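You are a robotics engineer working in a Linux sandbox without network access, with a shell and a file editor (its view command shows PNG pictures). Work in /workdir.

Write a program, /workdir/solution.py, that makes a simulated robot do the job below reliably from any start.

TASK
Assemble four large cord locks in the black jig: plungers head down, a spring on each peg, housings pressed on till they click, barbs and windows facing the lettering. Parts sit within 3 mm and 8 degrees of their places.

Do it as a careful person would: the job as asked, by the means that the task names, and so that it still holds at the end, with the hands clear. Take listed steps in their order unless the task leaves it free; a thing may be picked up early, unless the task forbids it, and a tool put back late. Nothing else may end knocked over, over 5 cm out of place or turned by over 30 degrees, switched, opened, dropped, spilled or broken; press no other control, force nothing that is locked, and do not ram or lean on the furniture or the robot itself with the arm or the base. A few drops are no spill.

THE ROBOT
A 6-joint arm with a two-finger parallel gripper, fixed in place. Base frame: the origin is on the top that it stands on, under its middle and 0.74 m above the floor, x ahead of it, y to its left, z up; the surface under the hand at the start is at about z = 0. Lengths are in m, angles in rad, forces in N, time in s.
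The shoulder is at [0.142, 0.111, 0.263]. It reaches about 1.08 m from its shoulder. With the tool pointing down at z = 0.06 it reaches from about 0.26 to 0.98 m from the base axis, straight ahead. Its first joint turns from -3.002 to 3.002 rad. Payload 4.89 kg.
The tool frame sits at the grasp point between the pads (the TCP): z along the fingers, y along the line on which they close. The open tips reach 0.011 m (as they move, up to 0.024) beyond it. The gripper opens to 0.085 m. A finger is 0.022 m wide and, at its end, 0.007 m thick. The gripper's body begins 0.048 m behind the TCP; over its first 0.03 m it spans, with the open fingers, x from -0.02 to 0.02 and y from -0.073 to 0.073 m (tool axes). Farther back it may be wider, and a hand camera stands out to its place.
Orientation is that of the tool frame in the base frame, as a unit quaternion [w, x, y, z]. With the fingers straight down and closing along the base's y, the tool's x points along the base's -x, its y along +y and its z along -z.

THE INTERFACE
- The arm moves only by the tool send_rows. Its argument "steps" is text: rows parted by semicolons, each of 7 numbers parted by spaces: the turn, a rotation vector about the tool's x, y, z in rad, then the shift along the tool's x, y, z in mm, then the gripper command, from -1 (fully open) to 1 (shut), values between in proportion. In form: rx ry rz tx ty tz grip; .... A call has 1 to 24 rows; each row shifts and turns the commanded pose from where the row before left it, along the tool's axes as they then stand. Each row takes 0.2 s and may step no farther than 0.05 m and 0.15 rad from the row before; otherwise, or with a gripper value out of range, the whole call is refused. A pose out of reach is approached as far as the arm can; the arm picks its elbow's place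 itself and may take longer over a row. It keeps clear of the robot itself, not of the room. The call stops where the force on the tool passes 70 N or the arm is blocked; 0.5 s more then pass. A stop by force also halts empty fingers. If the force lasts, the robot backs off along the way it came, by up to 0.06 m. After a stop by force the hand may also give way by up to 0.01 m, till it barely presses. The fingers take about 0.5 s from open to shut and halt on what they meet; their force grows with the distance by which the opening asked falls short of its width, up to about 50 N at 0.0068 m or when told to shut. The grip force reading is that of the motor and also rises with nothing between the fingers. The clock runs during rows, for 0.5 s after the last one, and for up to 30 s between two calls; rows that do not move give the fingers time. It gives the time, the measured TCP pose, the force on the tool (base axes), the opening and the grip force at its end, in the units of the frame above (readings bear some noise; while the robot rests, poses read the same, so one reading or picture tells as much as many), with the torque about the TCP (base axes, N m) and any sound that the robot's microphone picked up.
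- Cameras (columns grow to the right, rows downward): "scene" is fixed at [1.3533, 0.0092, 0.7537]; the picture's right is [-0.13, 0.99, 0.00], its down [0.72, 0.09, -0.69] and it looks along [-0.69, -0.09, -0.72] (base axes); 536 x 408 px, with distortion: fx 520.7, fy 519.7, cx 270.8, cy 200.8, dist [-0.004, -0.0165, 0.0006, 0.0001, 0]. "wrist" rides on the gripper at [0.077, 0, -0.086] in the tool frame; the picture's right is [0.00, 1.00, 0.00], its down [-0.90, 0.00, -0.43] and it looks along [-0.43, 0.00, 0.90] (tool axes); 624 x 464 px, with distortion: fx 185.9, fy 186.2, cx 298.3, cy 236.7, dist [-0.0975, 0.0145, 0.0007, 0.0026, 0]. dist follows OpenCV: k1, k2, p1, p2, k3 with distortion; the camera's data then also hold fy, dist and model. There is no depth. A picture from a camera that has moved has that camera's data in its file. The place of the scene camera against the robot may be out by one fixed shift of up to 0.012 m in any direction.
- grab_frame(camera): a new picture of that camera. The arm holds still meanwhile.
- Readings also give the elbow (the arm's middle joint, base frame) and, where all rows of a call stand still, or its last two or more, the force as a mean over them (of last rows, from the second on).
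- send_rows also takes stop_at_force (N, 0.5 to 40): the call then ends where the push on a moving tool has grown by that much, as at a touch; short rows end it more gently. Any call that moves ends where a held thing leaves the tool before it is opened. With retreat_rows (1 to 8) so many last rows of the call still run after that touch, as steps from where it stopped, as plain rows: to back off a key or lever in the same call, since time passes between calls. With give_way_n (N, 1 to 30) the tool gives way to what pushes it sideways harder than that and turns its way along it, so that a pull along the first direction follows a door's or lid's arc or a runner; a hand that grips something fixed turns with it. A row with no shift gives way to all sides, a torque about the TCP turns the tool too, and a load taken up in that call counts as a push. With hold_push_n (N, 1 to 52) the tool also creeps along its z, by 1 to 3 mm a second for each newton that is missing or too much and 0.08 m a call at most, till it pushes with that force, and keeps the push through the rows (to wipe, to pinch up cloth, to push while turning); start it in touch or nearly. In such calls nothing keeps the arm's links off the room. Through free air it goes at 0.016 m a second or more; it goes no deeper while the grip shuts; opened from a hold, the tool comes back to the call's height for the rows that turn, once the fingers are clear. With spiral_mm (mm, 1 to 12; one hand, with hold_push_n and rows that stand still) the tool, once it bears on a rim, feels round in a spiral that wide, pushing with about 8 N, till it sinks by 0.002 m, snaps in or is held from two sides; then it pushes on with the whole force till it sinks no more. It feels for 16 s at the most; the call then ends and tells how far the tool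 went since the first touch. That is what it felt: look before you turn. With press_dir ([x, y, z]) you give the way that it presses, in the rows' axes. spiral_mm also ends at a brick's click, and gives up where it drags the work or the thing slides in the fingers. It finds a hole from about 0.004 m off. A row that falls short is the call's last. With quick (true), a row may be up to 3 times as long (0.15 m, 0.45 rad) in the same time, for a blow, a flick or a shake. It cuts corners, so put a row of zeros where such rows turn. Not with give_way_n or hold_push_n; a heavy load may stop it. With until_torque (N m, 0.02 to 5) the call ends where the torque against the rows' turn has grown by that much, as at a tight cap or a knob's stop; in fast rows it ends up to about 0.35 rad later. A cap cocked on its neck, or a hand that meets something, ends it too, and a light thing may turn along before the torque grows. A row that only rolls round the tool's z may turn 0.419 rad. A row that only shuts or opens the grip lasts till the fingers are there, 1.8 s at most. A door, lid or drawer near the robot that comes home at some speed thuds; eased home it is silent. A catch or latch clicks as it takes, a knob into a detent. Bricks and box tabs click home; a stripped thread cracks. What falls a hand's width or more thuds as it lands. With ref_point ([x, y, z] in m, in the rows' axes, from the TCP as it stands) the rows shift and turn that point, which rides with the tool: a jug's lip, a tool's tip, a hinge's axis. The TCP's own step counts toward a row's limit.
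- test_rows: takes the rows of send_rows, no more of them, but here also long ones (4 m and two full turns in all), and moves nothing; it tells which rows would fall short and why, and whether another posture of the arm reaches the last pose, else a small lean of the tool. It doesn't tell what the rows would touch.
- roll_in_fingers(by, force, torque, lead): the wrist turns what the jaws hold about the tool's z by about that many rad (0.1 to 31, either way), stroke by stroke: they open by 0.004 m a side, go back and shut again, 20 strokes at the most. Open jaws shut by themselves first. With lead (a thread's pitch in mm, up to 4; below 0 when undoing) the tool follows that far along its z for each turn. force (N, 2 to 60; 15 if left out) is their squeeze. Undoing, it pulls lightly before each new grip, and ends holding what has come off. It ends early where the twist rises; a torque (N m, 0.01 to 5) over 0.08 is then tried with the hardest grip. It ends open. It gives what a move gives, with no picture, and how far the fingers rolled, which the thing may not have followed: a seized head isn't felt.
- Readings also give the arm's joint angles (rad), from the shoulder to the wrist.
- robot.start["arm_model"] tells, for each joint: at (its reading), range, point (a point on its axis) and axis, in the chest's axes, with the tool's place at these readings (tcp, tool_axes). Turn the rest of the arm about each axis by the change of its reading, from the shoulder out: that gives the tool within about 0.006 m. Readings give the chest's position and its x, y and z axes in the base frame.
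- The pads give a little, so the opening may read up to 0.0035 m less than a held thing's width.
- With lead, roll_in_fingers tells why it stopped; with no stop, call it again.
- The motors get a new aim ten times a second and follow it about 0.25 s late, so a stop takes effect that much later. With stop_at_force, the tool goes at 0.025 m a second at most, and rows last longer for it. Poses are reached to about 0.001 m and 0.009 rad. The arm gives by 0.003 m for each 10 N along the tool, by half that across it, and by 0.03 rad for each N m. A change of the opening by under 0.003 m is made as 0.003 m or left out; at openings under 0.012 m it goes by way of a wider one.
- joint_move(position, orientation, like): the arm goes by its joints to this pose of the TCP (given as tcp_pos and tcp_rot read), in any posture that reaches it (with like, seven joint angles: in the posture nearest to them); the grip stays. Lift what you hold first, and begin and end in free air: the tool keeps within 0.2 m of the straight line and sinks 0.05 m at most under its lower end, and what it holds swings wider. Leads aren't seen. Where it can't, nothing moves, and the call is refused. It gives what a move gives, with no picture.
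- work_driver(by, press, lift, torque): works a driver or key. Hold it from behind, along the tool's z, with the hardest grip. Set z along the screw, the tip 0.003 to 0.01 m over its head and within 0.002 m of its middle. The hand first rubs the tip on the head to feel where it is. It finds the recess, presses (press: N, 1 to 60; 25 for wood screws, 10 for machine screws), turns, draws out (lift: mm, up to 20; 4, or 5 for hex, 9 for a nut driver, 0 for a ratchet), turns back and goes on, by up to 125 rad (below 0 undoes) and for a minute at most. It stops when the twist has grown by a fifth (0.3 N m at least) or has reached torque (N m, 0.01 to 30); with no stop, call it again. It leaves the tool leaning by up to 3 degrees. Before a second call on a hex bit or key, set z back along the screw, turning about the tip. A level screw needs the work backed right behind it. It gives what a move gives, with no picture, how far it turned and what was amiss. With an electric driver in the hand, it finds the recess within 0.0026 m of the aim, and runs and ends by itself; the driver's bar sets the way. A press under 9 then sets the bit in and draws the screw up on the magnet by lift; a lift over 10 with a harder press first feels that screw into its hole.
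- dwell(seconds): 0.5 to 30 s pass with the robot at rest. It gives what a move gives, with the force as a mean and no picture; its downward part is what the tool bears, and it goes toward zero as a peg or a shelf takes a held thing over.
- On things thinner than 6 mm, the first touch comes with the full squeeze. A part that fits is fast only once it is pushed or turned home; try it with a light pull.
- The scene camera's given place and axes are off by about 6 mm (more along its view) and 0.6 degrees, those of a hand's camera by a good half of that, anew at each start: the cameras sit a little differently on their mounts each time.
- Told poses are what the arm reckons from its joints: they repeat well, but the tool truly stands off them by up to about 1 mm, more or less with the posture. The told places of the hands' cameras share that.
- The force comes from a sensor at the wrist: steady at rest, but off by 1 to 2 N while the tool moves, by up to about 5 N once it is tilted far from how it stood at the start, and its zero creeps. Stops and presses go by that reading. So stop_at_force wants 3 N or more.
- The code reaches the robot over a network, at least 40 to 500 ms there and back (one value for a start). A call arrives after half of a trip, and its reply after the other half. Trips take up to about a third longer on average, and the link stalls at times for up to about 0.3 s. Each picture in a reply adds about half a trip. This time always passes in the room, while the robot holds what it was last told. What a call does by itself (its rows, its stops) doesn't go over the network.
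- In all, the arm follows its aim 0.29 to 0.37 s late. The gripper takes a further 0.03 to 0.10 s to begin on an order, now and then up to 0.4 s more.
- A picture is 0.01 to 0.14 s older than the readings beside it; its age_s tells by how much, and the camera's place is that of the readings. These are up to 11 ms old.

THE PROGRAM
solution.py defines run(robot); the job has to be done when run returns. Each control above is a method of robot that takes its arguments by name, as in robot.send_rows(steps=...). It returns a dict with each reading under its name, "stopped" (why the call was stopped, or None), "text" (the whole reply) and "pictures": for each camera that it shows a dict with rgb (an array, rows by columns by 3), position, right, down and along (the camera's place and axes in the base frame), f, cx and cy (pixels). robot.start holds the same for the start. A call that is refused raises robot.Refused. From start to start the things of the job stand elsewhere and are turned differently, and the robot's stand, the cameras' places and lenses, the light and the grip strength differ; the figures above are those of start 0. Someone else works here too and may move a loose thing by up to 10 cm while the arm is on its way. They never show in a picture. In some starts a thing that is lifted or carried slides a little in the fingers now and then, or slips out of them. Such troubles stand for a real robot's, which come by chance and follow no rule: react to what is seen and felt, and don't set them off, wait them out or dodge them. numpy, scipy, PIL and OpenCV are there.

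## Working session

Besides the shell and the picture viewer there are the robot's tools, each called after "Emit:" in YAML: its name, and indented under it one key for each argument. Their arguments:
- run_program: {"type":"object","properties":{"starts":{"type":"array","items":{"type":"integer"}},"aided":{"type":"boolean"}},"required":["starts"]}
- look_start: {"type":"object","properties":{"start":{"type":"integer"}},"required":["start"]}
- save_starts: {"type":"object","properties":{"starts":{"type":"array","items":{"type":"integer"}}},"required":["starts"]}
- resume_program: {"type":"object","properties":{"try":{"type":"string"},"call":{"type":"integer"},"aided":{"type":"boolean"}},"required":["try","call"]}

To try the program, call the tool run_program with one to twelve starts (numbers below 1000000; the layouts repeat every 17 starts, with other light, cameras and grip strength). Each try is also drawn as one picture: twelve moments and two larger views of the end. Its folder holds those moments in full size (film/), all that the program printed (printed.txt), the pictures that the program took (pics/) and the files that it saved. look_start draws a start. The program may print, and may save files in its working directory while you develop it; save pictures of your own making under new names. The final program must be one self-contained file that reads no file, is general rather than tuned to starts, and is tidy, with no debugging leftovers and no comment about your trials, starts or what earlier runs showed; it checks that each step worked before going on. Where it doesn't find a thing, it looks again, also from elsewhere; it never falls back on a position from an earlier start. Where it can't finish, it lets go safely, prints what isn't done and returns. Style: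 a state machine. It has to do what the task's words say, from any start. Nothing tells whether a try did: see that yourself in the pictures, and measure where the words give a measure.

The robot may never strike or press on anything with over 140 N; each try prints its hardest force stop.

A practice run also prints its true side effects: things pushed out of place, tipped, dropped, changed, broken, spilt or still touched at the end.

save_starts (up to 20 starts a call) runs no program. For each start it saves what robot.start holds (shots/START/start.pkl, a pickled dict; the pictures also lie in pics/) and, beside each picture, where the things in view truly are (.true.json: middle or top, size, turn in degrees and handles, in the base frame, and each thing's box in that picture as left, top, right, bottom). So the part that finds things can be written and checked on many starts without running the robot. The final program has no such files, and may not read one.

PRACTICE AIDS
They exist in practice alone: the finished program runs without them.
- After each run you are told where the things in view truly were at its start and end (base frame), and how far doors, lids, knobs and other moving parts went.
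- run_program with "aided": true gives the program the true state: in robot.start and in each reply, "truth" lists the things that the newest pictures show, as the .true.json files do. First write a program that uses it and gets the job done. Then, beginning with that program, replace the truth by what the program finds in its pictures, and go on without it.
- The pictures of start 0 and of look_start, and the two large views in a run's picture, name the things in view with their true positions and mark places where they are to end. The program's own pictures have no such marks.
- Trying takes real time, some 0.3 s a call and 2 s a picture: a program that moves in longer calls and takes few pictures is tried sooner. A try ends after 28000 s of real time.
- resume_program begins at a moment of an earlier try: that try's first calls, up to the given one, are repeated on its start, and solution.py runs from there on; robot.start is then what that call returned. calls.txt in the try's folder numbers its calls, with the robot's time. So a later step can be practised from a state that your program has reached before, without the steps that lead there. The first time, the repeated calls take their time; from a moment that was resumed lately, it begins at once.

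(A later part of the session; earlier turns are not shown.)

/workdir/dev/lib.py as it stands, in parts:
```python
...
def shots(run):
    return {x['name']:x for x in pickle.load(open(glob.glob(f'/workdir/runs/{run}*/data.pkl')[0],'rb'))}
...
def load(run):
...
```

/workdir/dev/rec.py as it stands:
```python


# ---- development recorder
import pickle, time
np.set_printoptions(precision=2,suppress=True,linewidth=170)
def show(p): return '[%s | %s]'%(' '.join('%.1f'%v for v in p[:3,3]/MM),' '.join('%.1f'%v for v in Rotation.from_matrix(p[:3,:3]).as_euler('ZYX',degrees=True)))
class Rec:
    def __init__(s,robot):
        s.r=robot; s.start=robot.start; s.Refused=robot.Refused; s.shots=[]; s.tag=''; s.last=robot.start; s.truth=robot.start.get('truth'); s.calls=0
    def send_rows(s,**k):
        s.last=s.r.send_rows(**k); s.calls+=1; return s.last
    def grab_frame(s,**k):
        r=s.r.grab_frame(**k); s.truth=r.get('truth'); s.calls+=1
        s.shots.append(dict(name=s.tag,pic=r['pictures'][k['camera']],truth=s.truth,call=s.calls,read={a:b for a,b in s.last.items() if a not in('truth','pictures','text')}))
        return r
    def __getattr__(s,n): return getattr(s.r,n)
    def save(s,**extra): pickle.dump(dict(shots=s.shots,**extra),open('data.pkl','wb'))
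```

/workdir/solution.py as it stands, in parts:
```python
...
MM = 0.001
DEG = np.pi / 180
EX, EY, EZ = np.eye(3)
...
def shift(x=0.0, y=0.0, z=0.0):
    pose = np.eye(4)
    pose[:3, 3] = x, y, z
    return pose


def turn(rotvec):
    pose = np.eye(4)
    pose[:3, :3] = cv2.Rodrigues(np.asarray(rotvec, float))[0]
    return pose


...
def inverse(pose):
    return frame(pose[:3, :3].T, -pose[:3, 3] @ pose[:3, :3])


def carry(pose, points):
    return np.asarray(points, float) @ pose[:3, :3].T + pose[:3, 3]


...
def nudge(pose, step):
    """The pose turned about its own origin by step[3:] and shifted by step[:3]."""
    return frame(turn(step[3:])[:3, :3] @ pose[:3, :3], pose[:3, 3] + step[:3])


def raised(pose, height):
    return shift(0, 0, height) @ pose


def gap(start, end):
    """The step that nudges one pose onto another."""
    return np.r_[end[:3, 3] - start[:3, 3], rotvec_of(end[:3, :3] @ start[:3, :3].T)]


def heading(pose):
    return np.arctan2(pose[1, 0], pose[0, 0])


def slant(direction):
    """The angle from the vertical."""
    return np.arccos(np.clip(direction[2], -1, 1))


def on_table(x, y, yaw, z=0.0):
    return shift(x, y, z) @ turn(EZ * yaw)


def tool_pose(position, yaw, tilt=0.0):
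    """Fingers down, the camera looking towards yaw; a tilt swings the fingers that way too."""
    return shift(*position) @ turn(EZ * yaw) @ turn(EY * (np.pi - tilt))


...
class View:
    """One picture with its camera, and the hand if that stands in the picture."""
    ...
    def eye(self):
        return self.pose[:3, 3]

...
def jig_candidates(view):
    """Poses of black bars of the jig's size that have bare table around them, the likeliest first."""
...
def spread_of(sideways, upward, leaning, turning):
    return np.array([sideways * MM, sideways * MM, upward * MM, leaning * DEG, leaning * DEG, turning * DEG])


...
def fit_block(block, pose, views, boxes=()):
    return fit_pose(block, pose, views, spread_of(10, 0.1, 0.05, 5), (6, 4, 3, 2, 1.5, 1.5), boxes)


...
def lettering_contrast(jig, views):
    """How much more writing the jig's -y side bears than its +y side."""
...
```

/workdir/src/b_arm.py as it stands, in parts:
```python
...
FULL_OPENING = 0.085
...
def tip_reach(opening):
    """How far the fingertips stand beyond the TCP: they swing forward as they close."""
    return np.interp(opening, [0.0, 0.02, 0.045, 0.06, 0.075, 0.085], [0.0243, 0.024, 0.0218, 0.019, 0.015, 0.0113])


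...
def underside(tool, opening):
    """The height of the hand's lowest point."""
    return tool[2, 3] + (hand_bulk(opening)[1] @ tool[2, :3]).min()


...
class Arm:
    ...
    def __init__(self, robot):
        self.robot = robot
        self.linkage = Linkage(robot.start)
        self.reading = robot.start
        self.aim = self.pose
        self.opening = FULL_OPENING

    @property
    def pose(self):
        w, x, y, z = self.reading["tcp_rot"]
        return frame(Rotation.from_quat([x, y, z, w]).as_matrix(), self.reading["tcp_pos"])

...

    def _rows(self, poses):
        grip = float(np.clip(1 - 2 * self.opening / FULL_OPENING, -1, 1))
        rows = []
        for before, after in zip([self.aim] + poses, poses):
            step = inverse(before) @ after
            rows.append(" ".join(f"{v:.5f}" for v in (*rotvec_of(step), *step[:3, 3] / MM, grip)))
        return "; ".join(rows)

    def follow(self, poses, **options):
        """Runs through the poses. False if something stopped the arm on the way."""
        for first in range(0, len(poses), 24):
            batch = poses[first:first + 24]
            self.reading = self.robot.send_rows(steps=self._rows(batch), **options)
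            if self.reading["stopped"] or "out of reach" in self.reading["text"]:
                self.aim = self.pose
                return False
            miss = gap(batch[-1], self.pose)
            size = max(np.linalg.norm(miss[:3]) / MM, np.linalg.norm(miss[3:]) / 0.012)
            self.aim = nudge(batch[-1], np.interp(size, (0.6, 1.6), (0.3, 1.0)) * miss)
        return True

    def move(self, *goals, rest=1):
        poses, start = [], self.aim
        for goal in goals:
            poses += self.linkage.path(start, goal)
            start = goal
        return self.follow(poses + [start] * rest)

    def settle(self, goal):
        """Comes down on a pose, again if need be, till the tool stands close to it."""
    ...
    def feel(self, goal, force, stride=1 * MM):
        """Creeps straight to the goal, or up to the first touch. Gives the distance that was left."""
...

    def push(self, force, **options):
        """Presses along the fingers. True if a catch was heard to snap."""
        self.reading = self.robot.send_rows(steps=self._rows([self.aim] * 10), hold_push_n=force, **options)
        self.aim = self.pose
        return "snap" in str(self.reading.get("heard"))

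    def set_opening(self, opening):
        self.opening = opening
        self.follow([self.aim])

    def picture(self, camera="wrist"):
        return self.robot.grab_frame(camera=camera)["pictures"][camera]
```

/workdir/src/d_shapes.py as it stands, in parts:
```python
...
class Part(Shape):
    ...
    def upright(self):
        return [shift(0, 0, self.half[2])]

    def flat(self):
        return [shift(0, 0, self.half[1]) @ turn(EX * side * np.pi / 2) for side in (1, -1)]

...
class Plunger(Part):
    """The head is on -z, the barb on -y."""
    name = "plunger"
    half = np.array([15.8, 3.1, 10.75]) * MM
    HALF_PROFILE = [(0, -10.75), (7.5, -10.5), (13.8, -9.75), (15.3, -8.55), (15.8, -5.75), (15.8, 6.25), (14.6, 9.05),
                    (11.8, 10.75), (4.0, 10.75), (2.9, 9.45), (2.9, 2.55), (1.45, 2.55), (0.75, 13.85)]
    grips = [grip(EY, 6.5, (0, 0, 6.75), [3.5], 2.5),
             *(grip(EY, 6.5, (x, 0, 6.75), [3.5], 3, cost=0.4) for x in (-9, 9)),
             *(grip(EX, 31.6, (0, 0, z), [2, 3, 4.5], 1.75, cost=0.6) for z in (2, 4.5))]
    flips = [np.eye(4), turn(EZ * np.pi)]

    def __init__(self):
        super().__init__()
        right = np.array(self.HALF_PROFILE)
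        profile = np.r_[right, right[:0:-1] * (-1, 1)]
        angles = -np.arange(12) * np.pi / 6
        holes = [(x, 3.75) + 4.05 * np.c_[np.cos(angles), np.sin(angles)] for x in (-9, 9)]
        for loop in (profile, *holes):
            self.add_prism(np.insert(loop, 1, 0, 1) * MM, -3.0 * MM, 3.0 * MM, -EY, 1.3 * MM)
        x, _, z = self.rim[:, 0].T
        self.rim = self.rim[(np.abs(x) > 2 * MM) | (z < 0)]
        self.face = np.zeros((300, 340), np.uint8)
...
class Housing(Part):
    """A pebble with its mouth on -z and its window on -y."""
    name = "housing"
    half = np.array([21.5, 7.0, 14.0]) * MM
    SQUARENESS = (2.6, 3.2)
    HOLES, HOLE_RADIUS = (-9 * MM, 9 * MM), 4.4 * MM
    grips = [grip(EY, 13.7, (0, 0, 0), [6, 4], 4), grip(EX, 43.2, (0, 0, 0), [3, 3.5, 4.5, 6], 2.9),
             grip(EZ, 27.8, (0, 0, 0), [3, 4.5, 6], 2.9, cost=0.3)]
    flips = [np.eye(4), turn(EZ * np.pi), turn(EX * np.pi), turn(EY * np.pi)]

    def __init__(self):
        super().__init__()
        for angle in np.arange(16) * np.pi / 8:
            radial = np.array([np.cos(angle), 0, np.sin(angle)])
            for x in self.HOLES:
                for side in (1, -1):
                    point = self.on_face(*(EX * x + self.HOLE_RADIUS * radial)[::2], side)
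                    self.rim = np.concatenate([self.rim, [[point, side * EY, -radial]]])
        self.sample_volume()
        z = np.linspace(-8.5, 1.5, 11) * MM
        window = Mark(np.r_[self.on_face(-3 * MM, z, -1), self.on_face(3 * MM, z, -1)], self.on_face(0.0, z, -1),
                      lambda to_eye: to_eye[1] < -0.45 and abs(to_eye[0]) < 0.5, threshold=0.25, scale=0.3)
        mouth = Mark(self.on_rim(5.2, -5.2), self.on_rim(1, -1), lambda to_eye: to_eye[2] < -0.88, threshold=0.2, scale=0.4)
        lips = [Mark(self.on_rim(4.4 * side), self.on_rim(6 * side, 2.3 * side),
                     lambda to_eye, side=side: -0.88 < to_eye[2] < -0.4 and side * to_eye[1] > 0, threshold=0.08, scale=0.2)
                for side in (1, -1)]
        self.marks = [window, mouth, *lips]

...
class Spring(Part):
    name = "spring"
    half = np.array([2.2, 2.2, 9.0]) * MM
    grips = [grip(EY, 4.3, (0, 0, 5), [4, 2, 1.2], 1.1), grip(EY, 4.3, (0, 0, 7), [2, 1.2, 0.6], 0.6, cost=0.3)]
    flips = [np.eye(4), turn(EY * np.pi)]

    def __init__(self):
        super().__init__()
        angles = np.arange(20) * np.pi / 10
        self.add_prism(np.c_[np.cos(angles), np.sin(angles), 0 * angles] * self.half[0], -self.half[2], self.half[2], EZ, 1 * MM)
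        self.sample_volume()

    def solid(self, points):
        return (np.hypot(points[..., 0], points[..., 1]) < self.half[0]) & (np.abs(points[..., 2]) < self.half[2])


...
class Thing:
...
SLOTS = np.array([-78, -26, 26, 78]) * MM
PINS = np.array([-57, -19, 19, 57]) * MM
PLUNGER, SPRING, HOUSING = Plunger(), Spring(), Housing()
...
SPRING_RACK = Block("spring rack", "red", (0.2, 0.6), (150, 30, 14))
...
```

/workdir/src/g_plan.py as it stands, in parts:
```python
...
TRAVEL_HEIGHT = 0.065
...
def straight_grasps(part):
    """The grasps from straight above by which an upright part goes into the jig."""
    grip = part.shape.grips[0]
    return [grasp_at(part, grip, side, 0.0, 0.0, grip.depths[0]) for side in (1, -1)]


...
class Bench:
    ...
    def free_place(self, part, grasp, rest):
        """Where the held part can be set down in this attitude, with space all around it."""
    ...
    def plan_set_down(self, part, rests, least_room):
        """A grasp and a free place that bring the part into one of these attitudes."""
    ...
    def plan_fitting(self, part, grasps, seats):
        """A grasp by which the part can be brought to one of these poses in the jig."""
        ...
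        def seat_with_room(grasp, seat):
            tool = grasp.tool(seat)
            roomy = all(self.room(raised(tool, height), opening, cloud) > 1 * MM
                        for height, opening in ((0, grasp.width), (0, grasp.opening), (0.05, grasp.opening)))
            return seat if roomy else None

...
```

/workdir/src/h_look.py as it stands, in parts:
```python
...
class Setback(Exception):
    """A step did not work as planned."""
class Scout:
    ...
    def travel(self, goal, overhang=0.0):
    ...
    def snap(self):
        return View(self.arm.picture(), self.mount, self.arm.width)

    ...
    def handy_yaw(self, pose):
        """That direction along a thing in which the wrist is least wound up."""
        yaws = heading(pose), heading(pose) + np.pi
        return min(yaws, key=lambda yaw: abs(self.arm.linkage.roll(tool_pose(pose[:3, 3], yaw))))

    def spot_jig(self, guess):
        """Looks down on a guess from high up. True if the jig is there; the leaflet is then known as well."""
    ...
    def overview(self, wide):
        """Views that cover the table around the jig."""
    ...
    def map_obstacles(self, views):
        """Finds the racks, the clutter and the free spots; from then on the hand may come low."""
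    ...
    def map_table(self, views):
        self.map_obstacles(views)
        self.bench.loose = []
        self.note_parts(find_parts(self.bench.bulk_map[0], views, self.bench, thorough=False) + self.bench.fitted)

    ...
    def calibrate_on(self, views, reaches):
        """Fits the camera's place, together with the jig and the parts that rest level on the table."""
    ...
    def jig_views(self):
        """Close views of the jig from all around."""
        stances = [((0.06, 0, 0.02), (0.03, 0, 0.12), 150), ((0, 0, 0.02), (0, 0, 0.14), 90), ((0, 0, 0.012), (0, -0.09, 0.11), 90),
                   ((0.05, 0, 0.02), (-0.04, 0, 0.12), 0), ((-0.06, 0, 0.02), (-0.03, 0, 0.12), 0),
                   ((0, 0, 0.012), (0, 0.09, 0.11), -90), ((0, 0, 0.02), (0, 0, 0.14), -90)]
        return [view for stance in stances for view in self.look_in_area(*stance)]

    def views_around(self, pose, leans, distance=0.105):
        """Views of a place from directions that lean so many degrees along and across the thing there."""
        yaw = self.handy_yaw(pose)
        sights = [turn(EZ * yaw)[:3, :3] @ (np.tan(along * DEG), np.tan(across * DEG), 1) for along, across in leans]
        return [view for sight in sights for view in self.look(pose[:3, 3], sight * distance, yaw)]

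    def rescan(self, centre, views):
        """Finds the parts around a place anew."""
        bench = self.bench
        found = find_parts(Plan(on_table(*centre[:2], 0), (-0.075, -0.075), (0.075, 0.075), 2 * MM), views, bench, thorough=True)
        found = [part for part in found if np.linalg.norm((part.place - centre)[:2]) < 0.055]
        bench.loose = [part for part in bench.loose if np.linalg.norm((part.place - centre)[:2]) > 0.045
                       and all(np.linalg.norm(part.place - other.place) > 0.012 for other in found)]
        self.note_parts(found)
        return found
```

```bash
cd /workdir; sed -i 's/threshold=0.08, scale=0.2/threshold=0.12, scale=0.2/' src/d_shapes.py
python - <<'E'
s=open('src/b_arm.py').read()
s=s.replace('''        self.opening = FULL_OPENING

''','''        self.opening = FULL_OPENING
        self.snaps = 0

''')
s=s.replace('''    def _rows(self, poses):
''','''    def _send(self, poses, **options):
''')
s=s.replace('''        return "; ".join(rows)
''','''        self.reading = self.robot.send_rows(steps="; ".join(rows), **options)
        self.snaps += "snap" in str(self.reading.get("heard"))
''')
s=s.replace("self.reading = self.robot.send_rows(steps=self._rows(batch), **options)","self._send(batch, **options)")
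a=s.index('    def push(self');b=s.index('    def set_opening')
s=s[:a]+'''    def push(self, force):
        self._send([self.aim] * 12, hold_push_n=force)
        self.aim = self.pose

    def back_off(self, direction, distance):
        """Draws the hand straight back; the first stretch takes up what it was pressed in by."""
        start = self.aim
        for stretch in (min(distance, 0.02), distance):
            self.move(nudge(start, np.r_[direction * stretch, 0, 0, 0]))

'''+s[b:]
open('src/b_arm.py','w').write(s)

s=open('src/g_plan.py').read()
s=s.replace("opening, cloud) > 1 * MM\n","opening, cloud) > 0.4 * MM\n")
open('src/g_plan.py','w').write(s)

s=open('src/h_look.py').read()
s=s.replace('''        bench.loose = [part for part in bench.loose if np.linalg.norm((part.place - centre)[:2]) > 0.045
                       and all(''','''        bench.loose = [part for part in bench.loose if part.shape is SPRING or np.linalg.norm((part.place - centre)[:2]) > 0.045
                       and all(''')
s=s.rstrip('\n')+'''

    def inspect(self, part):
        """Looks closely where a plunger or housing was seen. Gives it as it is now, with its sides told apart."""
        views, shape = [], part.shape
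        for leans in shape.looks:
            views += self.views_around(part.pose, leans)
            found = [other for other in self.rescan(part.place, views) if other.shape is shape and other.merit > 0.55]
            if not found:
                raise Setback(f"no {shape.name} where one was seen")
            part = min(found, key=lambda other: np.linalg.norm(other.place - part.place))
            if read_marks(part, views, self.bench.boxes()) > 1.2 or shape is PLUNGER and not is_upright(part):
                break
        return part

    def inspect_spring(self, spring):
        """Measures the rack again, and with it the pin that the spring stands on."""
        bench = self.bench
        rack = next(rack for rack in bench.racks if rack.shape is SPRING_RACK)
        views = self.views_around(spring.pose @ turn(EZ * np.pi / 2), [(0, -25), (0, 0), (0, 25)], distance=0.12)
        seen = fit_block(SPRING_RACK, rack.pose, views)
        if seen.agreement < 0.35 or np.linalg.norm(seen.place - rack.place) > 6 * MM:
            raise Setback("the spring rack is not where it was")
        for other in bench.loose:
            if other.shape is SPRING:
                other.pose = on_table(*seen.place[:2], heading(seen.pose)) @ inverse(rack.pose) @ other.pose
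        rack.pose = on_table(*seen.place[:2], heading(seen.pose))
        return spring


def is_upright(part):
    return slant(part.pose[:3, 2]) < 6 * DEG


'''
open('src/h_look.py','w').write(s)
s=open('src/d_shapes.py').read()
s=s.replace('''    flips = [np.eye(4), turn(EZ * np.pi)]
''','''    flips = [np.eye(4), turn(EZ * np.pi)]
    looks = [[(0, -42), (0, 0), (0, 42)], [(25, 0), (0, 0)], [(-25, 0), (12, 0)]]
    seat_height, entry, seat_play = 26.75 * MM, 10 * MM, 1.6 * MM
    search = [(0, 0), (0, 0.8), (0, -0.8), (1.2, 0), (-1.2, 0), (0, 1.6), (0, -1.6), (2.4, 0), (-2.4, 0)]
''')
s=s.replace('''turn(EX * np.pi), turn(EY * np.pi)]
''','''turn(EX * np.pi), turn(EY * np.pi)]
    looks = [[(0, -42), (0, 0), (0, 42)], [(0, 52), (0, -52)]]
    seat_height, entry, seat_play = 38 * MM, 27 * MM, 1.8 * MM
    search = [(0, 0), (2.5, 0), (-2.5, 0), (0, 1.3), (0, -1.3), (5, 0), (-5, 0)]
''')
s=s.replace('''    flips = [np.eye(4), turn(EY * np.pi)]

''','''    flips = [np.eye(4), turn(EY * np.pi)]
    seat_height, entry, seat_play = 38.5 * MM, 15 * MM, 3 * MM
    search = [(0, 0), (1.3, 0), (-1.3, 0), (0, 1.2), (0, -1.2), (2.6, 0), (-2.6, 0),
              (1.3, 1.2), (1.3, -1.2), (-1.3, 1.2), (-1.3, -1.2), (3.9, 0), (-3.9, 0)]

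''')
open('src/d_shapes.py','w').write(s)
E
cat > src/i_hands.py <<'E'
# ---------------------------------------------------------------- handling the parts

OVERHANG = 0.016


class Worker(Scout):
    """Picks parts up, sets them down and fits them."""

    def __init__(self, robot):
        super().__init__(robot)
        self.load = None

    def check_load(self):
        part, grasp = self.load
        if not -2 * MM < self.arm.width - grasp.width < 1.6 * MM:
            raise Setback(f"the {part.shape.name} is not in the fingers as it should be")

    def still_there(self, part):
        view = self.snap()
        seen = fit_pose(part.shape, part.pose, [view], spread_of(3, 0.2, 1, 8), boxes=self.bench.boxes())
        return seen.agreement > 0.25 and np.linalg.norm(seen.place - part.place) < 2.5 * MM

    def pick(self, part, grasp):
        arm, tool = self.arm, grasp.tool(part.pose)
        hover = nudge(tool, np.r_[grasp.away * 0.035, 0, 0, 0])
        arm.set_opening(grasp.opening)
        self.travel(hover)
        if part.shape is not SPRING and not self.still_there(part):
            raise Setback(f"the {part.shape.name} has moved")
        if not arm.settle(hover) or arm.feel(tool, 4, stride=2 * MM) > 1.5 * MM:
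            raise Setback("something is in the way of the fingers")
        level = 0.0
        if underside(tool, grasp.width) < 2 * MM and arm.feel(raised(tool, -2.5 * MM - underside(tool, grasp.opening)), 3):
            level = underside(arm.pose, grasp.opening)
        if underside(tool, grasp.width) < 2 * MM:
            arm.settle(raised(tool, level))
        miss = gap(arm.pose, raised(tool, level))[:3] @ tool[:3, :3]
        grasp.held = shift(miss[0], 0, miss[2]) @ grasp.held
        arm.set_opening(0.0)
        self.load = part, grasp
        self.check_load()
        self.bench.loose.remove(part)
        arm.move(raised(arm.aim, 0.02))

    def carry_to(self, tool):
        self.travel(tool, OVERHANG)
        self.check_load()

    def release(self):
        arm, (_, grasp) = self.arm, self.load
        arm.set_opening(grasp.opening)
        self.load = None
        arm.back_off(EZ, 0.04)

    def set_down(self, target):
        """Lowers the held part till it touches the table, and lets go."""
        arm, (part, grasp) = self.arm, self.load
        tool = grasp.tool(target)
        self.carry_to(raised(tool, 0.035))
        left = arm.feel(raised(tool, 6 * MM), 3, stride=2 * MM)
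        if left > 4 * MM:
            self.bench.spots = self.bench.spots[np.linalg.norm(self.bench.spots - target[:3, 3], axis=1) > 0.08]
            raise Setback("the free spot is taken")
        if not left:
            arm.feel(raised(tool, -5 * MM), 3)
        self.release()
        part.pose = target
        self.bench.loose.append(part)

    def seat(self, target):
        """Lowers the held part into its place, feeling around for it where it stops short."""
        arm, (part, grasp) = self.arm, self.load
        shape, tool = part.shape, grasp.tool(target)
        self.carry_to(raised(tool, shape.entry + 8 * MM))
        for offset in shape.search:
            goal = shift(*self.bench.jig.pose[:3, :2] @ offset * MM) @ tool
            if not arm.settle(raised(goal, shape.entry)):
                raise Setback("stopped above the jig")
            left = arm.feel(raised(goal, -2 * MM), 4, stride=1.25 * MM)
            self.check_load()
            if left - 2 * MM < shape.seat_play:
                self.release()
                return
        raise Setback(f"the {shape.name} does not go in")

    def touch_top(self, place, height):
        """Feels down with shut fingers. Gives the height at which they meet something, at most 4 mm below the one expected."""
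        arm = self.arm
        tool = tool_pose(np.r_[place[:2], height + tip_reach(0)], self.handy_yaw(self.bench.jig.pose))
        arm.set_opening(0.0)
        self.travel(raised(tool, 0.012))
        arm.settle(raised(tool, 8 * MM))
        arm.feel(raised(tool, -4 * MM), 3)
        return underside(arm.pose, 0.0)

    def press(self, housing):
        """Presses on a housing, harder and harder, till it clicks."""
        arm, before = self.arm, self.arm.snaps
        self.touch_top(housing.place, housing.place[2] + HOUSING.half[2])
        for force in (20, 32, 44, 52, 52):
            if arm.snaps == before:
                arm.push(force)
        arm.back_off(EZ, 0.04)
        return arm.snaps > before


E
cat > src/j_job.py <<'E'
# ---------------------------------------------------------------- the job

class State(Enum):
    FIND_JIG = auto()
    CALIBRATE = auto()
    SURVEY = auto()
    CHOOSE = auto()
    INSPECT = auto()
    STAND_UP = auto()
    FIT = auto()
    CHECK = auto()
    PRESS = auto()
    RECOVER = auto()
    FINISH = auto()


class Job:
    """The state machine. Each state has a method of its name that does its step and gives the next state."""
    ORDER = (PLUNGER, SPRING, HOUSING)
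    MOST_SETBACKS, MOST_STEPS, MOST_VAIN_SURVEYS = 30, 500, 4

    def __init__(self, robot):
        self.worker = Worker(robot)
        self.arm, self.bench = self.worker.arm, self.worker.bench
        self.locks = [[] for _ in SLOTS]
        self.clicked = set()
        self.slot, self.part, self.plan = 0, None, None
        self.trouble_places = []
        self.setbacks = self.vain_surveys = 0
        self.bare_pins = set()

    def run(self):
        state = State.FIND_JIG
        for _ in range(self.MOST_STEPS):
            if state is State.FINISH:
                break
            try:
                state = getattr(self, state.name.lower())()
            except (Setback, self.arm.robot.Refused) as setback:
                print(f"{state.name.lower()}: {setback}")
                self.setbacks += 1
                state = State.RECOVER if self.setbacks <= self.MOST_SETBACKS else State.FINISH
        self.finish()

    def find_jig(self):
        arm, worker = self.arm, self.worker
        arm.move(raised(arm.aim, max(0.0, 0.31 - arm.aim[2, 3])))
        for camera in ("scene", "wrist"):
            if any(worker.spot_jig(guess) for _, guess in jig_candidates(View(arm.picture(camera)))):
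                return State.CALIBRATE
        return State.FINISH

    def calibrate(self):
        worker, jig = self.worker, self.bench.jig
        views = worker.overview(wide=False)
        worker.map_obstacles(views)
        close = worker.jig_views()
        worker.calibrate_on(views + close, (10, 8, 6, 4, 3, 2, 1.5))
        for _ in range(2):
            worker.map_table(views)
            worker.calibrate_on(views + close, (3, 2, 1.5, 1, 1))
        if lettering_contrast(jig, close) < 0:
            jig.pose = jig.pose @ turn(EZ * np.pi)
        self.note_springs()
        return State.CHOOSE

    def survey(self):
        self.worker.map_table(self.worker.overview(wide=self.vain_surveys % 2 == 1))
        self.note_springs()
        self.vain_surveys += 1
        return State.CHOOSE

    def note_springs(self):
        for rack in self.bench.racks:
            if rack.shape is SPRING_RACK:
                if rack.pose[:3, 0] @ self.worker.area[:3, 0] < 0:
                    rack.pose = rack.pose @ turn(EZ * np.pi)
                self.bench.loose += [Thing(SPRING, rack.pose @ on_table(x, 0, np.pi / 2, 0.023), merit=0.7)
                                     for x in PINS if round(x / MM) not in self.bare_pins]

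    def choose(self):
        """All plungers come first, then all springs, then all housings."""
        self.slot = min(range(len(SLOTS)), key=lambda slot: len(self.locks[slot]) + (slot in self.clicked))
        lock = self.locks[self.slot]
        if len(lock) == len(self.ORDER):
            return State.FINISH if self.slot in self.clicked else State.PRESS
        shape = self.ORDER[len(lock)]

        def promise(part):
            troubles = sum(np.linalg.norm(part.place - place) < 0.03 for place in self.trouble_places)
            return part.merit - 0.15 * troubles - 0.5 * (part.shape is not shape)

        parts = [part for part in self.bench.loose if part.shape is shape or shape is not SPRING and part.merit < 0.6]
        if not parts:
            return State.SURVEY if self.vain_surveys < self.MOST_VAIN_SURVEYS else State.FINISH
        self.part = max(parts, key=promise)
        self.part.shape = shape
        return State.INSPECT

    def seat_pose(self, shape):
        jig, lock = self.bench.jig, self.locks[self.slot]
        place = lock[0].place if lock else carry(jig.pose, (SLOTS[self.slot], 0, 0))
        return on_table(*place[:2], heading(jig.pose), shape.seat_height)

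    def inspect(self):
        """Looks closely at the chosen part, and plans how to handle it."""
        worker, bench = self.worker, self.bench
        self.trouble_places.append(self.part.place)
        part = self.part = worker.inspect_spring(self.part) if self.part.shape is SPRING else worker.inspect(self.part)
        seat = self.seat_pose(part.shape)
        if is_upright(part):
            part.pose = on_table(*part.place[:2], heading(part.pose), part.place[2])
            seats = [(0.0, seat), (0.0, seat @ turn(EZ * np.pi))] if part.shape is SPRING else [(0.0, seat)]
            self.plan = bench.plan_fitting(part, straight_grasps(part), seats)
            if self.plan:
                return State.FIT
        least_room = 1 * MM if self.trouble_places.count(part.place) < 0 else 0.8 * MM
        self.plan = bench.plan_set_down(part, part.shape.upright(), least_room) or bench.plan_set_down(part, part.shape.flat(), -1 * MM)
        if not self.plan:
            raise Setback(f"no room to take the {part.shape.name}")
        return State.STAND_UP

    def stand_up(self):
        grasp, target = self.plan
        self.worker.pick(self.part, grasp)
        self.worker.set_down(target)
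        return State.INSPECT

    def fit(self):
        grasp, target = self.plan
        if self.part.shape is SPRING:
            rack = next(rack for rack in self.bench.racks if rack.shape is SPRING_RACK)
            self.bare_pins.add(round(carry(inverse(rack.pose), self.part.place)[0] / MM))
        self.worker.pick(self.part, grasp)
        snaps = self.arm.snaps
        self.worker.seat(target)
        if self.arm.snaps > snaps and self.part.shape is HOUSING:
            self.clicked.add(self.slot)
        self.part.pose = target
        self.bench.fitted.append(self.part)
        return State.CHECK

    def check(self):
        """Makes sure that the part just fitted sits in its place, the right way round."""
        worker, part, seat = self.worker, self.part, self.seat_pose(self.part.shape)
        if part.shape is SPRING:
            top = worker.touch_top(seat[:3, 3], seat[2, 3] + SPRING.half[2])
            self.arm.back_off(EZ, 0.03)
            seated = abs(top - seat[2, 3] - SPRING.half[2]) < 3 * MM
        else:
            seated = worker.check_seated(part, seat)
        if not seated:
            self.bench.fitted.remove(part)
            self.bench.loose.append(part)
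            raise Setback(f"the {part.shape.name} does not sit as it should")
        self.locks[self.slot].append(part)
        self.vain_surveys = 0
        return State.PRESS if part.shape is HOUSING and self.slot not in self.clicked else State.CHOOSE

    def press(self):
        if not self.worker.press(self.locks[self.slot][-1]):
            raise Setback("the housing does not click")
        self.clicked.add(self.slot)
        return State.CHOOSE

    def recover(self):
        self.worker.free_hand()
        return State.SURVEY

    def finish(self):
        self.worker.free_hand()
        for slot, lock in enumerate(self.locks):
            if slot not in self.clicked:
                missing = ", ".join(shape.name for shape in self.ORDER[len(lock):]) or "the click"
                print(f"Not done: lock {slot + 1} lacks {missing}.")


def run(robot):
    Job(robot).run()
E
python - <<'E'
s=open('/workdir/src/j_job.py').read()
s=s.replace('''        least_room = 1 * MM if self.trouble_places.count(part.place) < 0 else 0.8 * MM
        self.plan = bench.plan_set_down(part, part.shape.upright(), least_room) or bench.plan_set_down(part, part.shape.flat(), -1 * MM)
''','''        self.plan = (bench.plan_set_down(part, part.shape.upright(), 1.5 * MM)
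                     or bench.plan_set_down(part, part.shape.flat(), -1 * MM))
''')
open('/workdir/src/j_job.py','w').write(s)
s=open('/workdir/src/i_hands.py').read()
s=s.replace('''    def touch_top(''','''    def check_seated(self, part, seat):
        """Measures a plunger or housing in the jig. True if it sits well and faces the lettering."""
        views, boxes = [], self.bench.jig.boxes()
        for leans in part.shape.looks:
            views += self.views_around(seat, leans)
            seen = fit_pose(part.shape, seat, views, spread_of(2, 2, 8, 8), (4, 3, 2, 1.5, 1, 1), boxes)
            lead = read_marks(seen, views, boxes)
            if lead > 1.2:
                break
        part.pose, part.agreement, miss = seen.pose, seen.agreement, gap(seat, seen.pose)
        return seen.agreement > 0.4 and np.linalg.norm(miss[:3]) < 2.2 * MM and np.linalg.norm(miss[3:]) < 6 * DEG

    def free_hand(self):
        """Gets the hand clear and empty; what it still holds is set down on the table."""
        arm = self.arm
        if self.load and (self.load[0] in self.bench.loose or arm.width < 2 * MM):
            self.release()
        arm.back_off(EZ, max(0.005, TRAVEL_HEIGHT + OVERHANG - underside(arm.aim, arm.opening)))
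        if self.load:
            part, grasp = self.load
            part.pose = arm.pose @ grasp.held
            rests = sorted(part.shape.upright() + part.shape.flat(), key=lambda rest: slant(-grasp.tool(rest)[:3, 2]))
            target = self.bench.free_place(part, grasp, rests[0])
            if target is None:
                raise Setback("no free spot")
            self.set_down(target)

    def touch_top(''')
open('/workdir/src/i_hands.py','w').write(s)
E
cat > dev/log.py <<'E'
def _wrap(cls,name,before=None,after=None):
    f=getattr(cls,name)
    def g(self,*a,**k):
        if before: before(self,*a,**k)
        r=f(self,*a,**k)
        if after: after(self,r,*a,**k)
        return r
    setattr(cls,name,g)
G={}
def say(*a): print('%4d %4.0f'%(G['R'].calls,G['R'].last['t']),*a,file=G['log'],flush=True)
def near(kind,p):
    T=[t for t in G['R'].truth or [] if t['name']=='large lock '+kind]
    if not T: return 'no truth'
    t=min(T,key=lambda t:np.linalg.norm(p-t['centre'])); return 'true %s y%d t%d d%s'%(np.round(np.array(t['centre'])*1000).astype(int),t['yaw'],t['tilt'],np.round((t['centre']-p)/MM,1))
def mid(shape,pose): return carry(pose,[0,0,.0016 if shape is PLUNGER else 0])
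for n in [s.name.lower() for s in State]:
    _wrap(Job,n,before=lambda j,n=n:(setattr(G['R'],'tag','%s%d'%(n,G['R'].calls)),say('==',n,j.slot,j.part and j.part.shape.name) if n not in('choose','inspect','check') else 0))
_wrap(Job,'calibrate',after=lambda j,r:say('jig',show(j.bench.jig.pose),'mount',show(j.worker.mount.offset),[(p.shape.name[0],round(float(p.merit),2)) for p in j.bench.loose]))
_wrap(Job,'survey',after=lambda j,r:say([(p.shape.name[0],round(float(p.merit),2),*np.round(p.place[:2]/MM).astype(int).tolist()) for p in j.bench.loose]))
_wrap(Scout,'inspect',after=lambda w,p,_:say('insp',p.shape.name,show(p.pose),'%.2f'%p.merit,'lead %.1f'%G['lead'],near(p.shape.name,mid(p.shape,p.pose))))
_rm=read_marks
def read_marks(*a): G['lead']=_rm(*a); return G['lead']
_fp=fit_pose
def fit_pose(*a,**k): G['fit']=_fp(*a,**k); return G['fit']
def _gr(w,p,g):
    t=g.tool(p.pose); say('pick w%.1f o%.1f'%(g.width/MM,g.opening/MM),'tilt %.0f'%(slant(-t[:3,2])/DEG),'camz %.2f'%t[2,0],'held',show(g.held),'under %.1f'%(underside(t,g.width)/MM))
def _inhand(w,tag):
    p,g=w.load; G['R'].tag='hand_'+tag; v=w.snap(); G['R'].shots[-1].update(held=g.held.copy(),kind=p.shape.name); pose=w.arm.pose@g.held
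    say('  ',tag,'w %.1f'%(w.arm.width/MM),show(pose),near(p.shape.name,mid(p.shape,pose)))
_wrap(Worker,'pick',before=_gr,after=lambda w,r,p,g:_inhand(w,'lifted'))
_wrap(Worker,'carry_to',after=lambda w,r,t:_inhand(w,'carried'))
_wrap(Worker,'still_there',after=lambda w,r,p:say('   there',r,'%.2f'%G['fit'].agreement,(G['fit'].place-p.place)/MM))
_wrap(Arm,'feel',after=lambda a,r,goal,*x,**k:say('   feel left %.1f'%(r/MM),'under %.1f'%(underside(a.pose,max(a.opening,round(a.width,3)))/MM),'xy',gap(goal,a.pose)[:2]/MM,'F',a.force,a.reading.get('heard') or '') if r else 0)
_wrap(Arm,'push',after=lambda a,r,f:say('   push',f,'under %.1f'%(underside(a.pose,0)/MM),a.force,a.reading.get('heard')))
_wrap(Arm,'follow',after=lambda a,r,*x,**k:say('   STOP',a.reading['stopped'],[l for l in a.reading['text'].split('\n') if 'reach' in l],'w %.1f'%(a.width/MM),a.reading.get('heard')) if not r and ('stop_at_force' not in k or 'force on the tool chang' not in str(a.reading['stopped'])) else (say('   heard',a.reading['heard']) if a.reading.get('heard') else 0))
_wrap(Worker,'check_seated',after=lambda w,r,p,seat:say('seated',r,show(inverse(seat)@p.pose),'%.2f'%p.agreement,'lead %.1f'%G['lead'],near(p.shape.name,mid(p.shape,p.pose))))
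_print=print
def print(*a,**k):
    if 'file' not in k: say('!!',*a)
    _print(*a,**k)
def run(robot):
    R=G['R']=Rec(robot); G['log']=open('log.txt','w'); job=Job(R); job.MOST_SETBACKS=SETBACKS; t=time.process_time()
    try: job.run()
    finally:
        b=job.bench; print('clicked',len(job.clicked),'setbacks',job.setbacks,'cpu %d'%(time.process_time()-t))
        R.save(mount=job.worker.mount.offset,jig=b.jig and b.jig.pose,area=job.worker.area,walls=[(w.pose,w.half) for w in b.walls],start={k:v for k,v in robot.start.items() if k!='pictures'})
SETBACKS=3
E
cat > mk.sh <<'E'
#!/bin/bash
cd /workdir; if [ "$1" = final ]; then cat src/*.py > solution.py; else cat src/*.py dev/rec.py dev/log.py $1 > solution.py; fi; python -c "import solution" && wc -l solution.py
E
chmod +x mk.sh; ./mk.sh
df -h /workdir | tail -1
```

```text
1906 solution.py
/dev/vda        252G  2.3G   79G   3% /
```

Emit:
run_program:
  starts: [0]
  aided: true

```text
start 0: the program ran to its end; ended at 2116 s after 1128 calls; force stops 0; side effects: none; picture: runs/020_start0/film.png
truly, at the start (base frame, m): large lock plunger middle [0.851, -0.18, 0.012], turned -144.0 degrees; large lock plunger middle [0.866, 0.027, 0.012], turned -42.0 degrees; large lock plunger middle [0.741, -0.105, 0.012], turned 2.0 degrees; large lock plunger middle [0.943, -0.121, 0.012], turned -125.0 degrees; large lock housing middle [0.769, 0.043, 0.007], turned 9.0 degrees; large lock housing middle [0.694, 0.0, 0.007], turned -161.0 degrees; large lock housing middle [0.924, -0.182, 0.007], turned -148.0 degrees; large lock housing middle [0.51, -0.013, 0.007], turned 140.0 degrees; yellow cord tip middle [0.484, -0.164, 0.006], turned -180.0 degrees; yellow cord tip middle [0.442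, -0.164, 0.006], turned -180.0 degrees; spring rack middle [0.609, -0.077, 0.011], turned -178.0 degrees; yellow drawcord middle [0.464, -0.077, 0.003]; red cord tip middle [0.398, -0.164, 0.006], turned -180.0 degrees; housing rack middle [0.751, -0.235, 0.011], turned -180.0 degrees; red cord tip middle [0.356, -0.164, 0.006], turned -180.0 degrees; red drawcord middle [0.377, -0.077, 0.003]
truly, at the end (base frame, m): large lock housing middle [0.778, -0.145, 0.037], turned 180.0 degrees; large lock housing middle [0.674, -0.145, 0.037], turned 180.0 degrees; large lock housing middle [0.83, -0.145, 0.037], turned 180.0 degrees; large lock housing middle [0.726, -0.145, 0.037], turned 180.0 degrees; spring rack middle [0.609, -0.077, 0.011], turned -178.0 degrees; housing rack middle [0.751, -0.235, 0.011], turned -180.0 degrees; yellow cord tip middle [0.484, -0.164, 0.006], turned -180.0 degrees; plunger rack middle [0.856, -0.05, 0.007], turned -180.0 degrees; yellow drawcord middle [0.464, -0.077, 0.003]; leaflet middle [0.839, -0.397, 0.133], turned 174.0 degrees; red cord tip middle [0.398, -0.164, 0.006], turned -180.0 degrees; red drawcord middle [0.377, -0.077, 0.003]; red cord tip middle [0.356, -0.164, 0.006], turned -180.0 degrees; white cord tip middle [0.312, -0.164, 0.006], turned -180.0 degrees; white drawcord middle [0.292, -0.078, 0.003]; white cord tip middle [0.27, -0.164, 0.006], turned -180.0 degrees
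clicked 4 setbacks 0 cpu 93
```

```bash
cd /workdir; cp solution.py dev/v1_dev.py; grep -v -E 'lifted|==' runs/020_start0/log.txt | cut -c1-165 | awk 'NR<9 || (NR>26 && NR<36) || (NR>44 && NR<66)'; echo; grep -E 'feel|push' runs/020_start0/log.txt | awk '{printf "%s/%s ", $5,$7}'
```

```text
  37   64 jig [752.2 -144.1 0.0 | -180.0 0.0 0.0] mount [-1.5 -2.7 3.9 | -0.2 0.2 0.2] [('h', 0.79), ('h', 0.76), ('h', 0.75), ('h', 0.87), ('p', 0.73), ('p', 0.72),
  43   93 insp plunger [741.4 -105.0 10.6 | 2.3 -0.1 -0.2] 0.71 lead 2.6 true [ 741 -105   12] y2 t0 d[-0.4  0.  -0.2]
  43   93 pick w6.5 o14.5 tilt 0 camz 0.00 held [0.0 0.0 27.5 | 0.0 0.0 180.0] under 13.9
  47  103    there True 0.88 [-0.1   0.05  0.  ]
  58  124    carried w 6.5 [829.7 -144.4 44.3 | 179.9 0.0 0.2] true [ 830 -144   46] y180 t1 d[0.3 0.4 0.1]
  60  128    feel left 5.1 under 32.3 xy [ 0.24 -0.96] F [ 0.  -1.2  0.8] 
  66  138    feel left 5.0 under 32.3 xy [ 0.14 -0.56] F [ 0.3 -0.9  0.6] 
  68  142    feel left 6.0 under 33.3 xy [ 0.14 -1.46] F [ 0.5 -3.3 -1.2] 
 168  328    feel left 2.2 under 30.7 xy [-0.47  0.  ] F [ 0.2 -0.9  0.4] 
 178  340 seated True [0.6 0.1 -0.3 | 0.1 0.1 0.7] 0.71 lead 2.5 true [ 726 -144   28] y-180 t0 d[ 0.4  0.2 -0. ]
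 184  349 insp plunger [865.7 27.4 10.6 | -42.1 -0.1 -0.5] 0.73 lead 2.4 true [866  27  12] y-42 t0 d[ 0.3 -0.4 -0.2]
 184  349 pick w6.5 o18.5 tilt 0 camz 0.00 held [0.0 0.0 27.5 | 0.0 0.0 180.0] under 13.8
 188  360    there True 0.80 [ 0.09 -0.15  0.01]
 195  374    carried w 6.5 [674.3 -144.3 45.0 | -179.9 -0.1 -0.2] true [ 674 -144   47] y-180 t2 d[-0.3  0.3  0.4]
 200  384    feel left 1.8 under 29.2 xy [-0.16 -0.76] F [ 0.7 -1.9  0.8] 
 210  395 seated True [0.5 -0.1 -0.4 | -0.0 -0.3 0.9] 0.72 lead 2.9 true [ 674 -144   28] y-180 t0 d[0.3 0.  0. ]
 216  402 pick w4.3 o16.3 tilt 0 camz 0.00 held [0.0 0.0 25.2 | 180.0 0.0 180.0] under 24.0
 297  544    feel left 2.7 under 40.9 xy [ 0.07 -0.11] F [ 0.8 -1.1  0.1] 
 304  554    feel left 4.1 under 47.6 xy [-0.34 -0.11] F [ 0.8 -0.8  0.6] 
 313  564 pick w4.3 o16.3 tilt 0 camz 0.00 held [0.0 0.0 25.2 | 180.0 0.0 180.0] under 24.0
 323  584    carried w 4.7 [673.3 -144.4 62.0 | -0.2 0.0 0.3] true [ 673 -144   62] y90 t1 d[-0.3  0.4 -0. ]
 329  596    feel left 2.7 under 41.1 xy [-0.38 -0.17] F [ 0.6 -1.1  1.1] 
 336  606    feel left 3.9 under 47.4 xy [ 0.7  -0.07] F [ 0.3 -1.3  0.4] 
 345  624 insp housing [923.8 -181.3 6.7 | -147.3 0.0 90.3] 0.83 lead 1.5 true [ 924 -182    7] y-148 t90 d[ 0.2 -0.7  0.3]
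 345  624 pick w43.2 o55.2 tilt 45 camz 0.71 held [-6.5 -0.0 18.5 | 90.0 0.0 -134.7] under 1.0
 349  635    there True 0.91 [ 0.33 -0.25  0.  ]
 354  646    feel left 2.6 under 0.1 xy [-0.42  0.46] F [ 3.7 -0.8  1.5] 
 362  659    carried w 43.2 [902.2 53.1 48.0 | -179.9 0.1 0.1] true [902  53  47] y-180 t0 d[-0.2 -0.1 -1. ]
 364  665    feel left 6.3 under 0.1 xy [ 0.05 -0.92] F [-1.1 -2.5  1.4] 
 378  688 insp housing [902.4 52.8 14.4 | 180.0 0.2 -7.9] 0.74 lead 1.6 true [902  52  14] y-180 t0 d[-0.4 -0.8 -0.4]
 378  688 pick w43.2 o55.2 tilt 0 camz -0.00 held [0.0 0.0 16.0 | 90.0 0.0 172.1] under 8.4
 381  694    there True 0.57 [0.1  0.38 0.  ]
 388  707    carried w 43.2 [901.8 53.1 49.0 | 140.1 0.1 -0.0] true [901  52  49] y140 t8 d[-0.8 -1.1 -0. ]
 390  713    feel left 6.0 under 8.4 xy [-0.06  0.38] F [ 0.1 -0.3  0.8] 
 400  728 insp housing [901.0 51.6 14.5 | 140.1 0.3 -7.0] 0.72 lead 2.4 true [900  51  14] y140 t0 d[-1.  -0.6 -0.5]
 400  728 pick w43.2 o55.2 tilt 0 camz -0.00 held [-0.0 0.0 16.0 | 90.0 0.0 173.0] under 8.3
 404  737    there True 0.58 [0.07 0.31 0.01]
 411  749    carried w 43.2 [902.7 52.7 49.2 | 120.1 -0.1 -0.1] true [902  52  49] y120 t7 d[-0.7 -0.7 -0.2]

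5.1/32.3 5.0/32.3 6.0/33.3 4.9/11.4 4.5/33.3 4.2/33.0 6.1/34.9 2.2/30.7 1.8/29.2 2.6/40.9 4.1/47.6 2.4/40.4 3.9/47.3 2.7/40.9 4.1/47.6 2.7/41.1 3.9/47.4 2.6/0.1 6.3/0.1 6.0/8.4 5.7/8.4 5.9/8.3 6.3/8.6 6.0/8.5 6.3/8.9 3.2/51.8 under/[-3.4 under/[-7.6 2.7/0.1 4.9/0.6 3.6/51.8 under/[-2.4 under/[-6.4 2.8/0.3 5.3/1.2 2.8/0.2 6.1/1.6 2.7/0.2 5.9/0.6 2.2/-0.2 4.9/0.3 5.8/8.3 6.0/8.8 3.0/0.5 5.8/0.3 2.6/0.1 4.9/0.3 5.7/7.7 5.9/8.2 2.7/0.2 5.7/0.2 2.4/-0.1 5.2/0.7 5.9/7.9 3.4/51.8 under/[-4.2 2.9/0.3 6.2/1.3 3.4/51.8 under/[-3.6 
```

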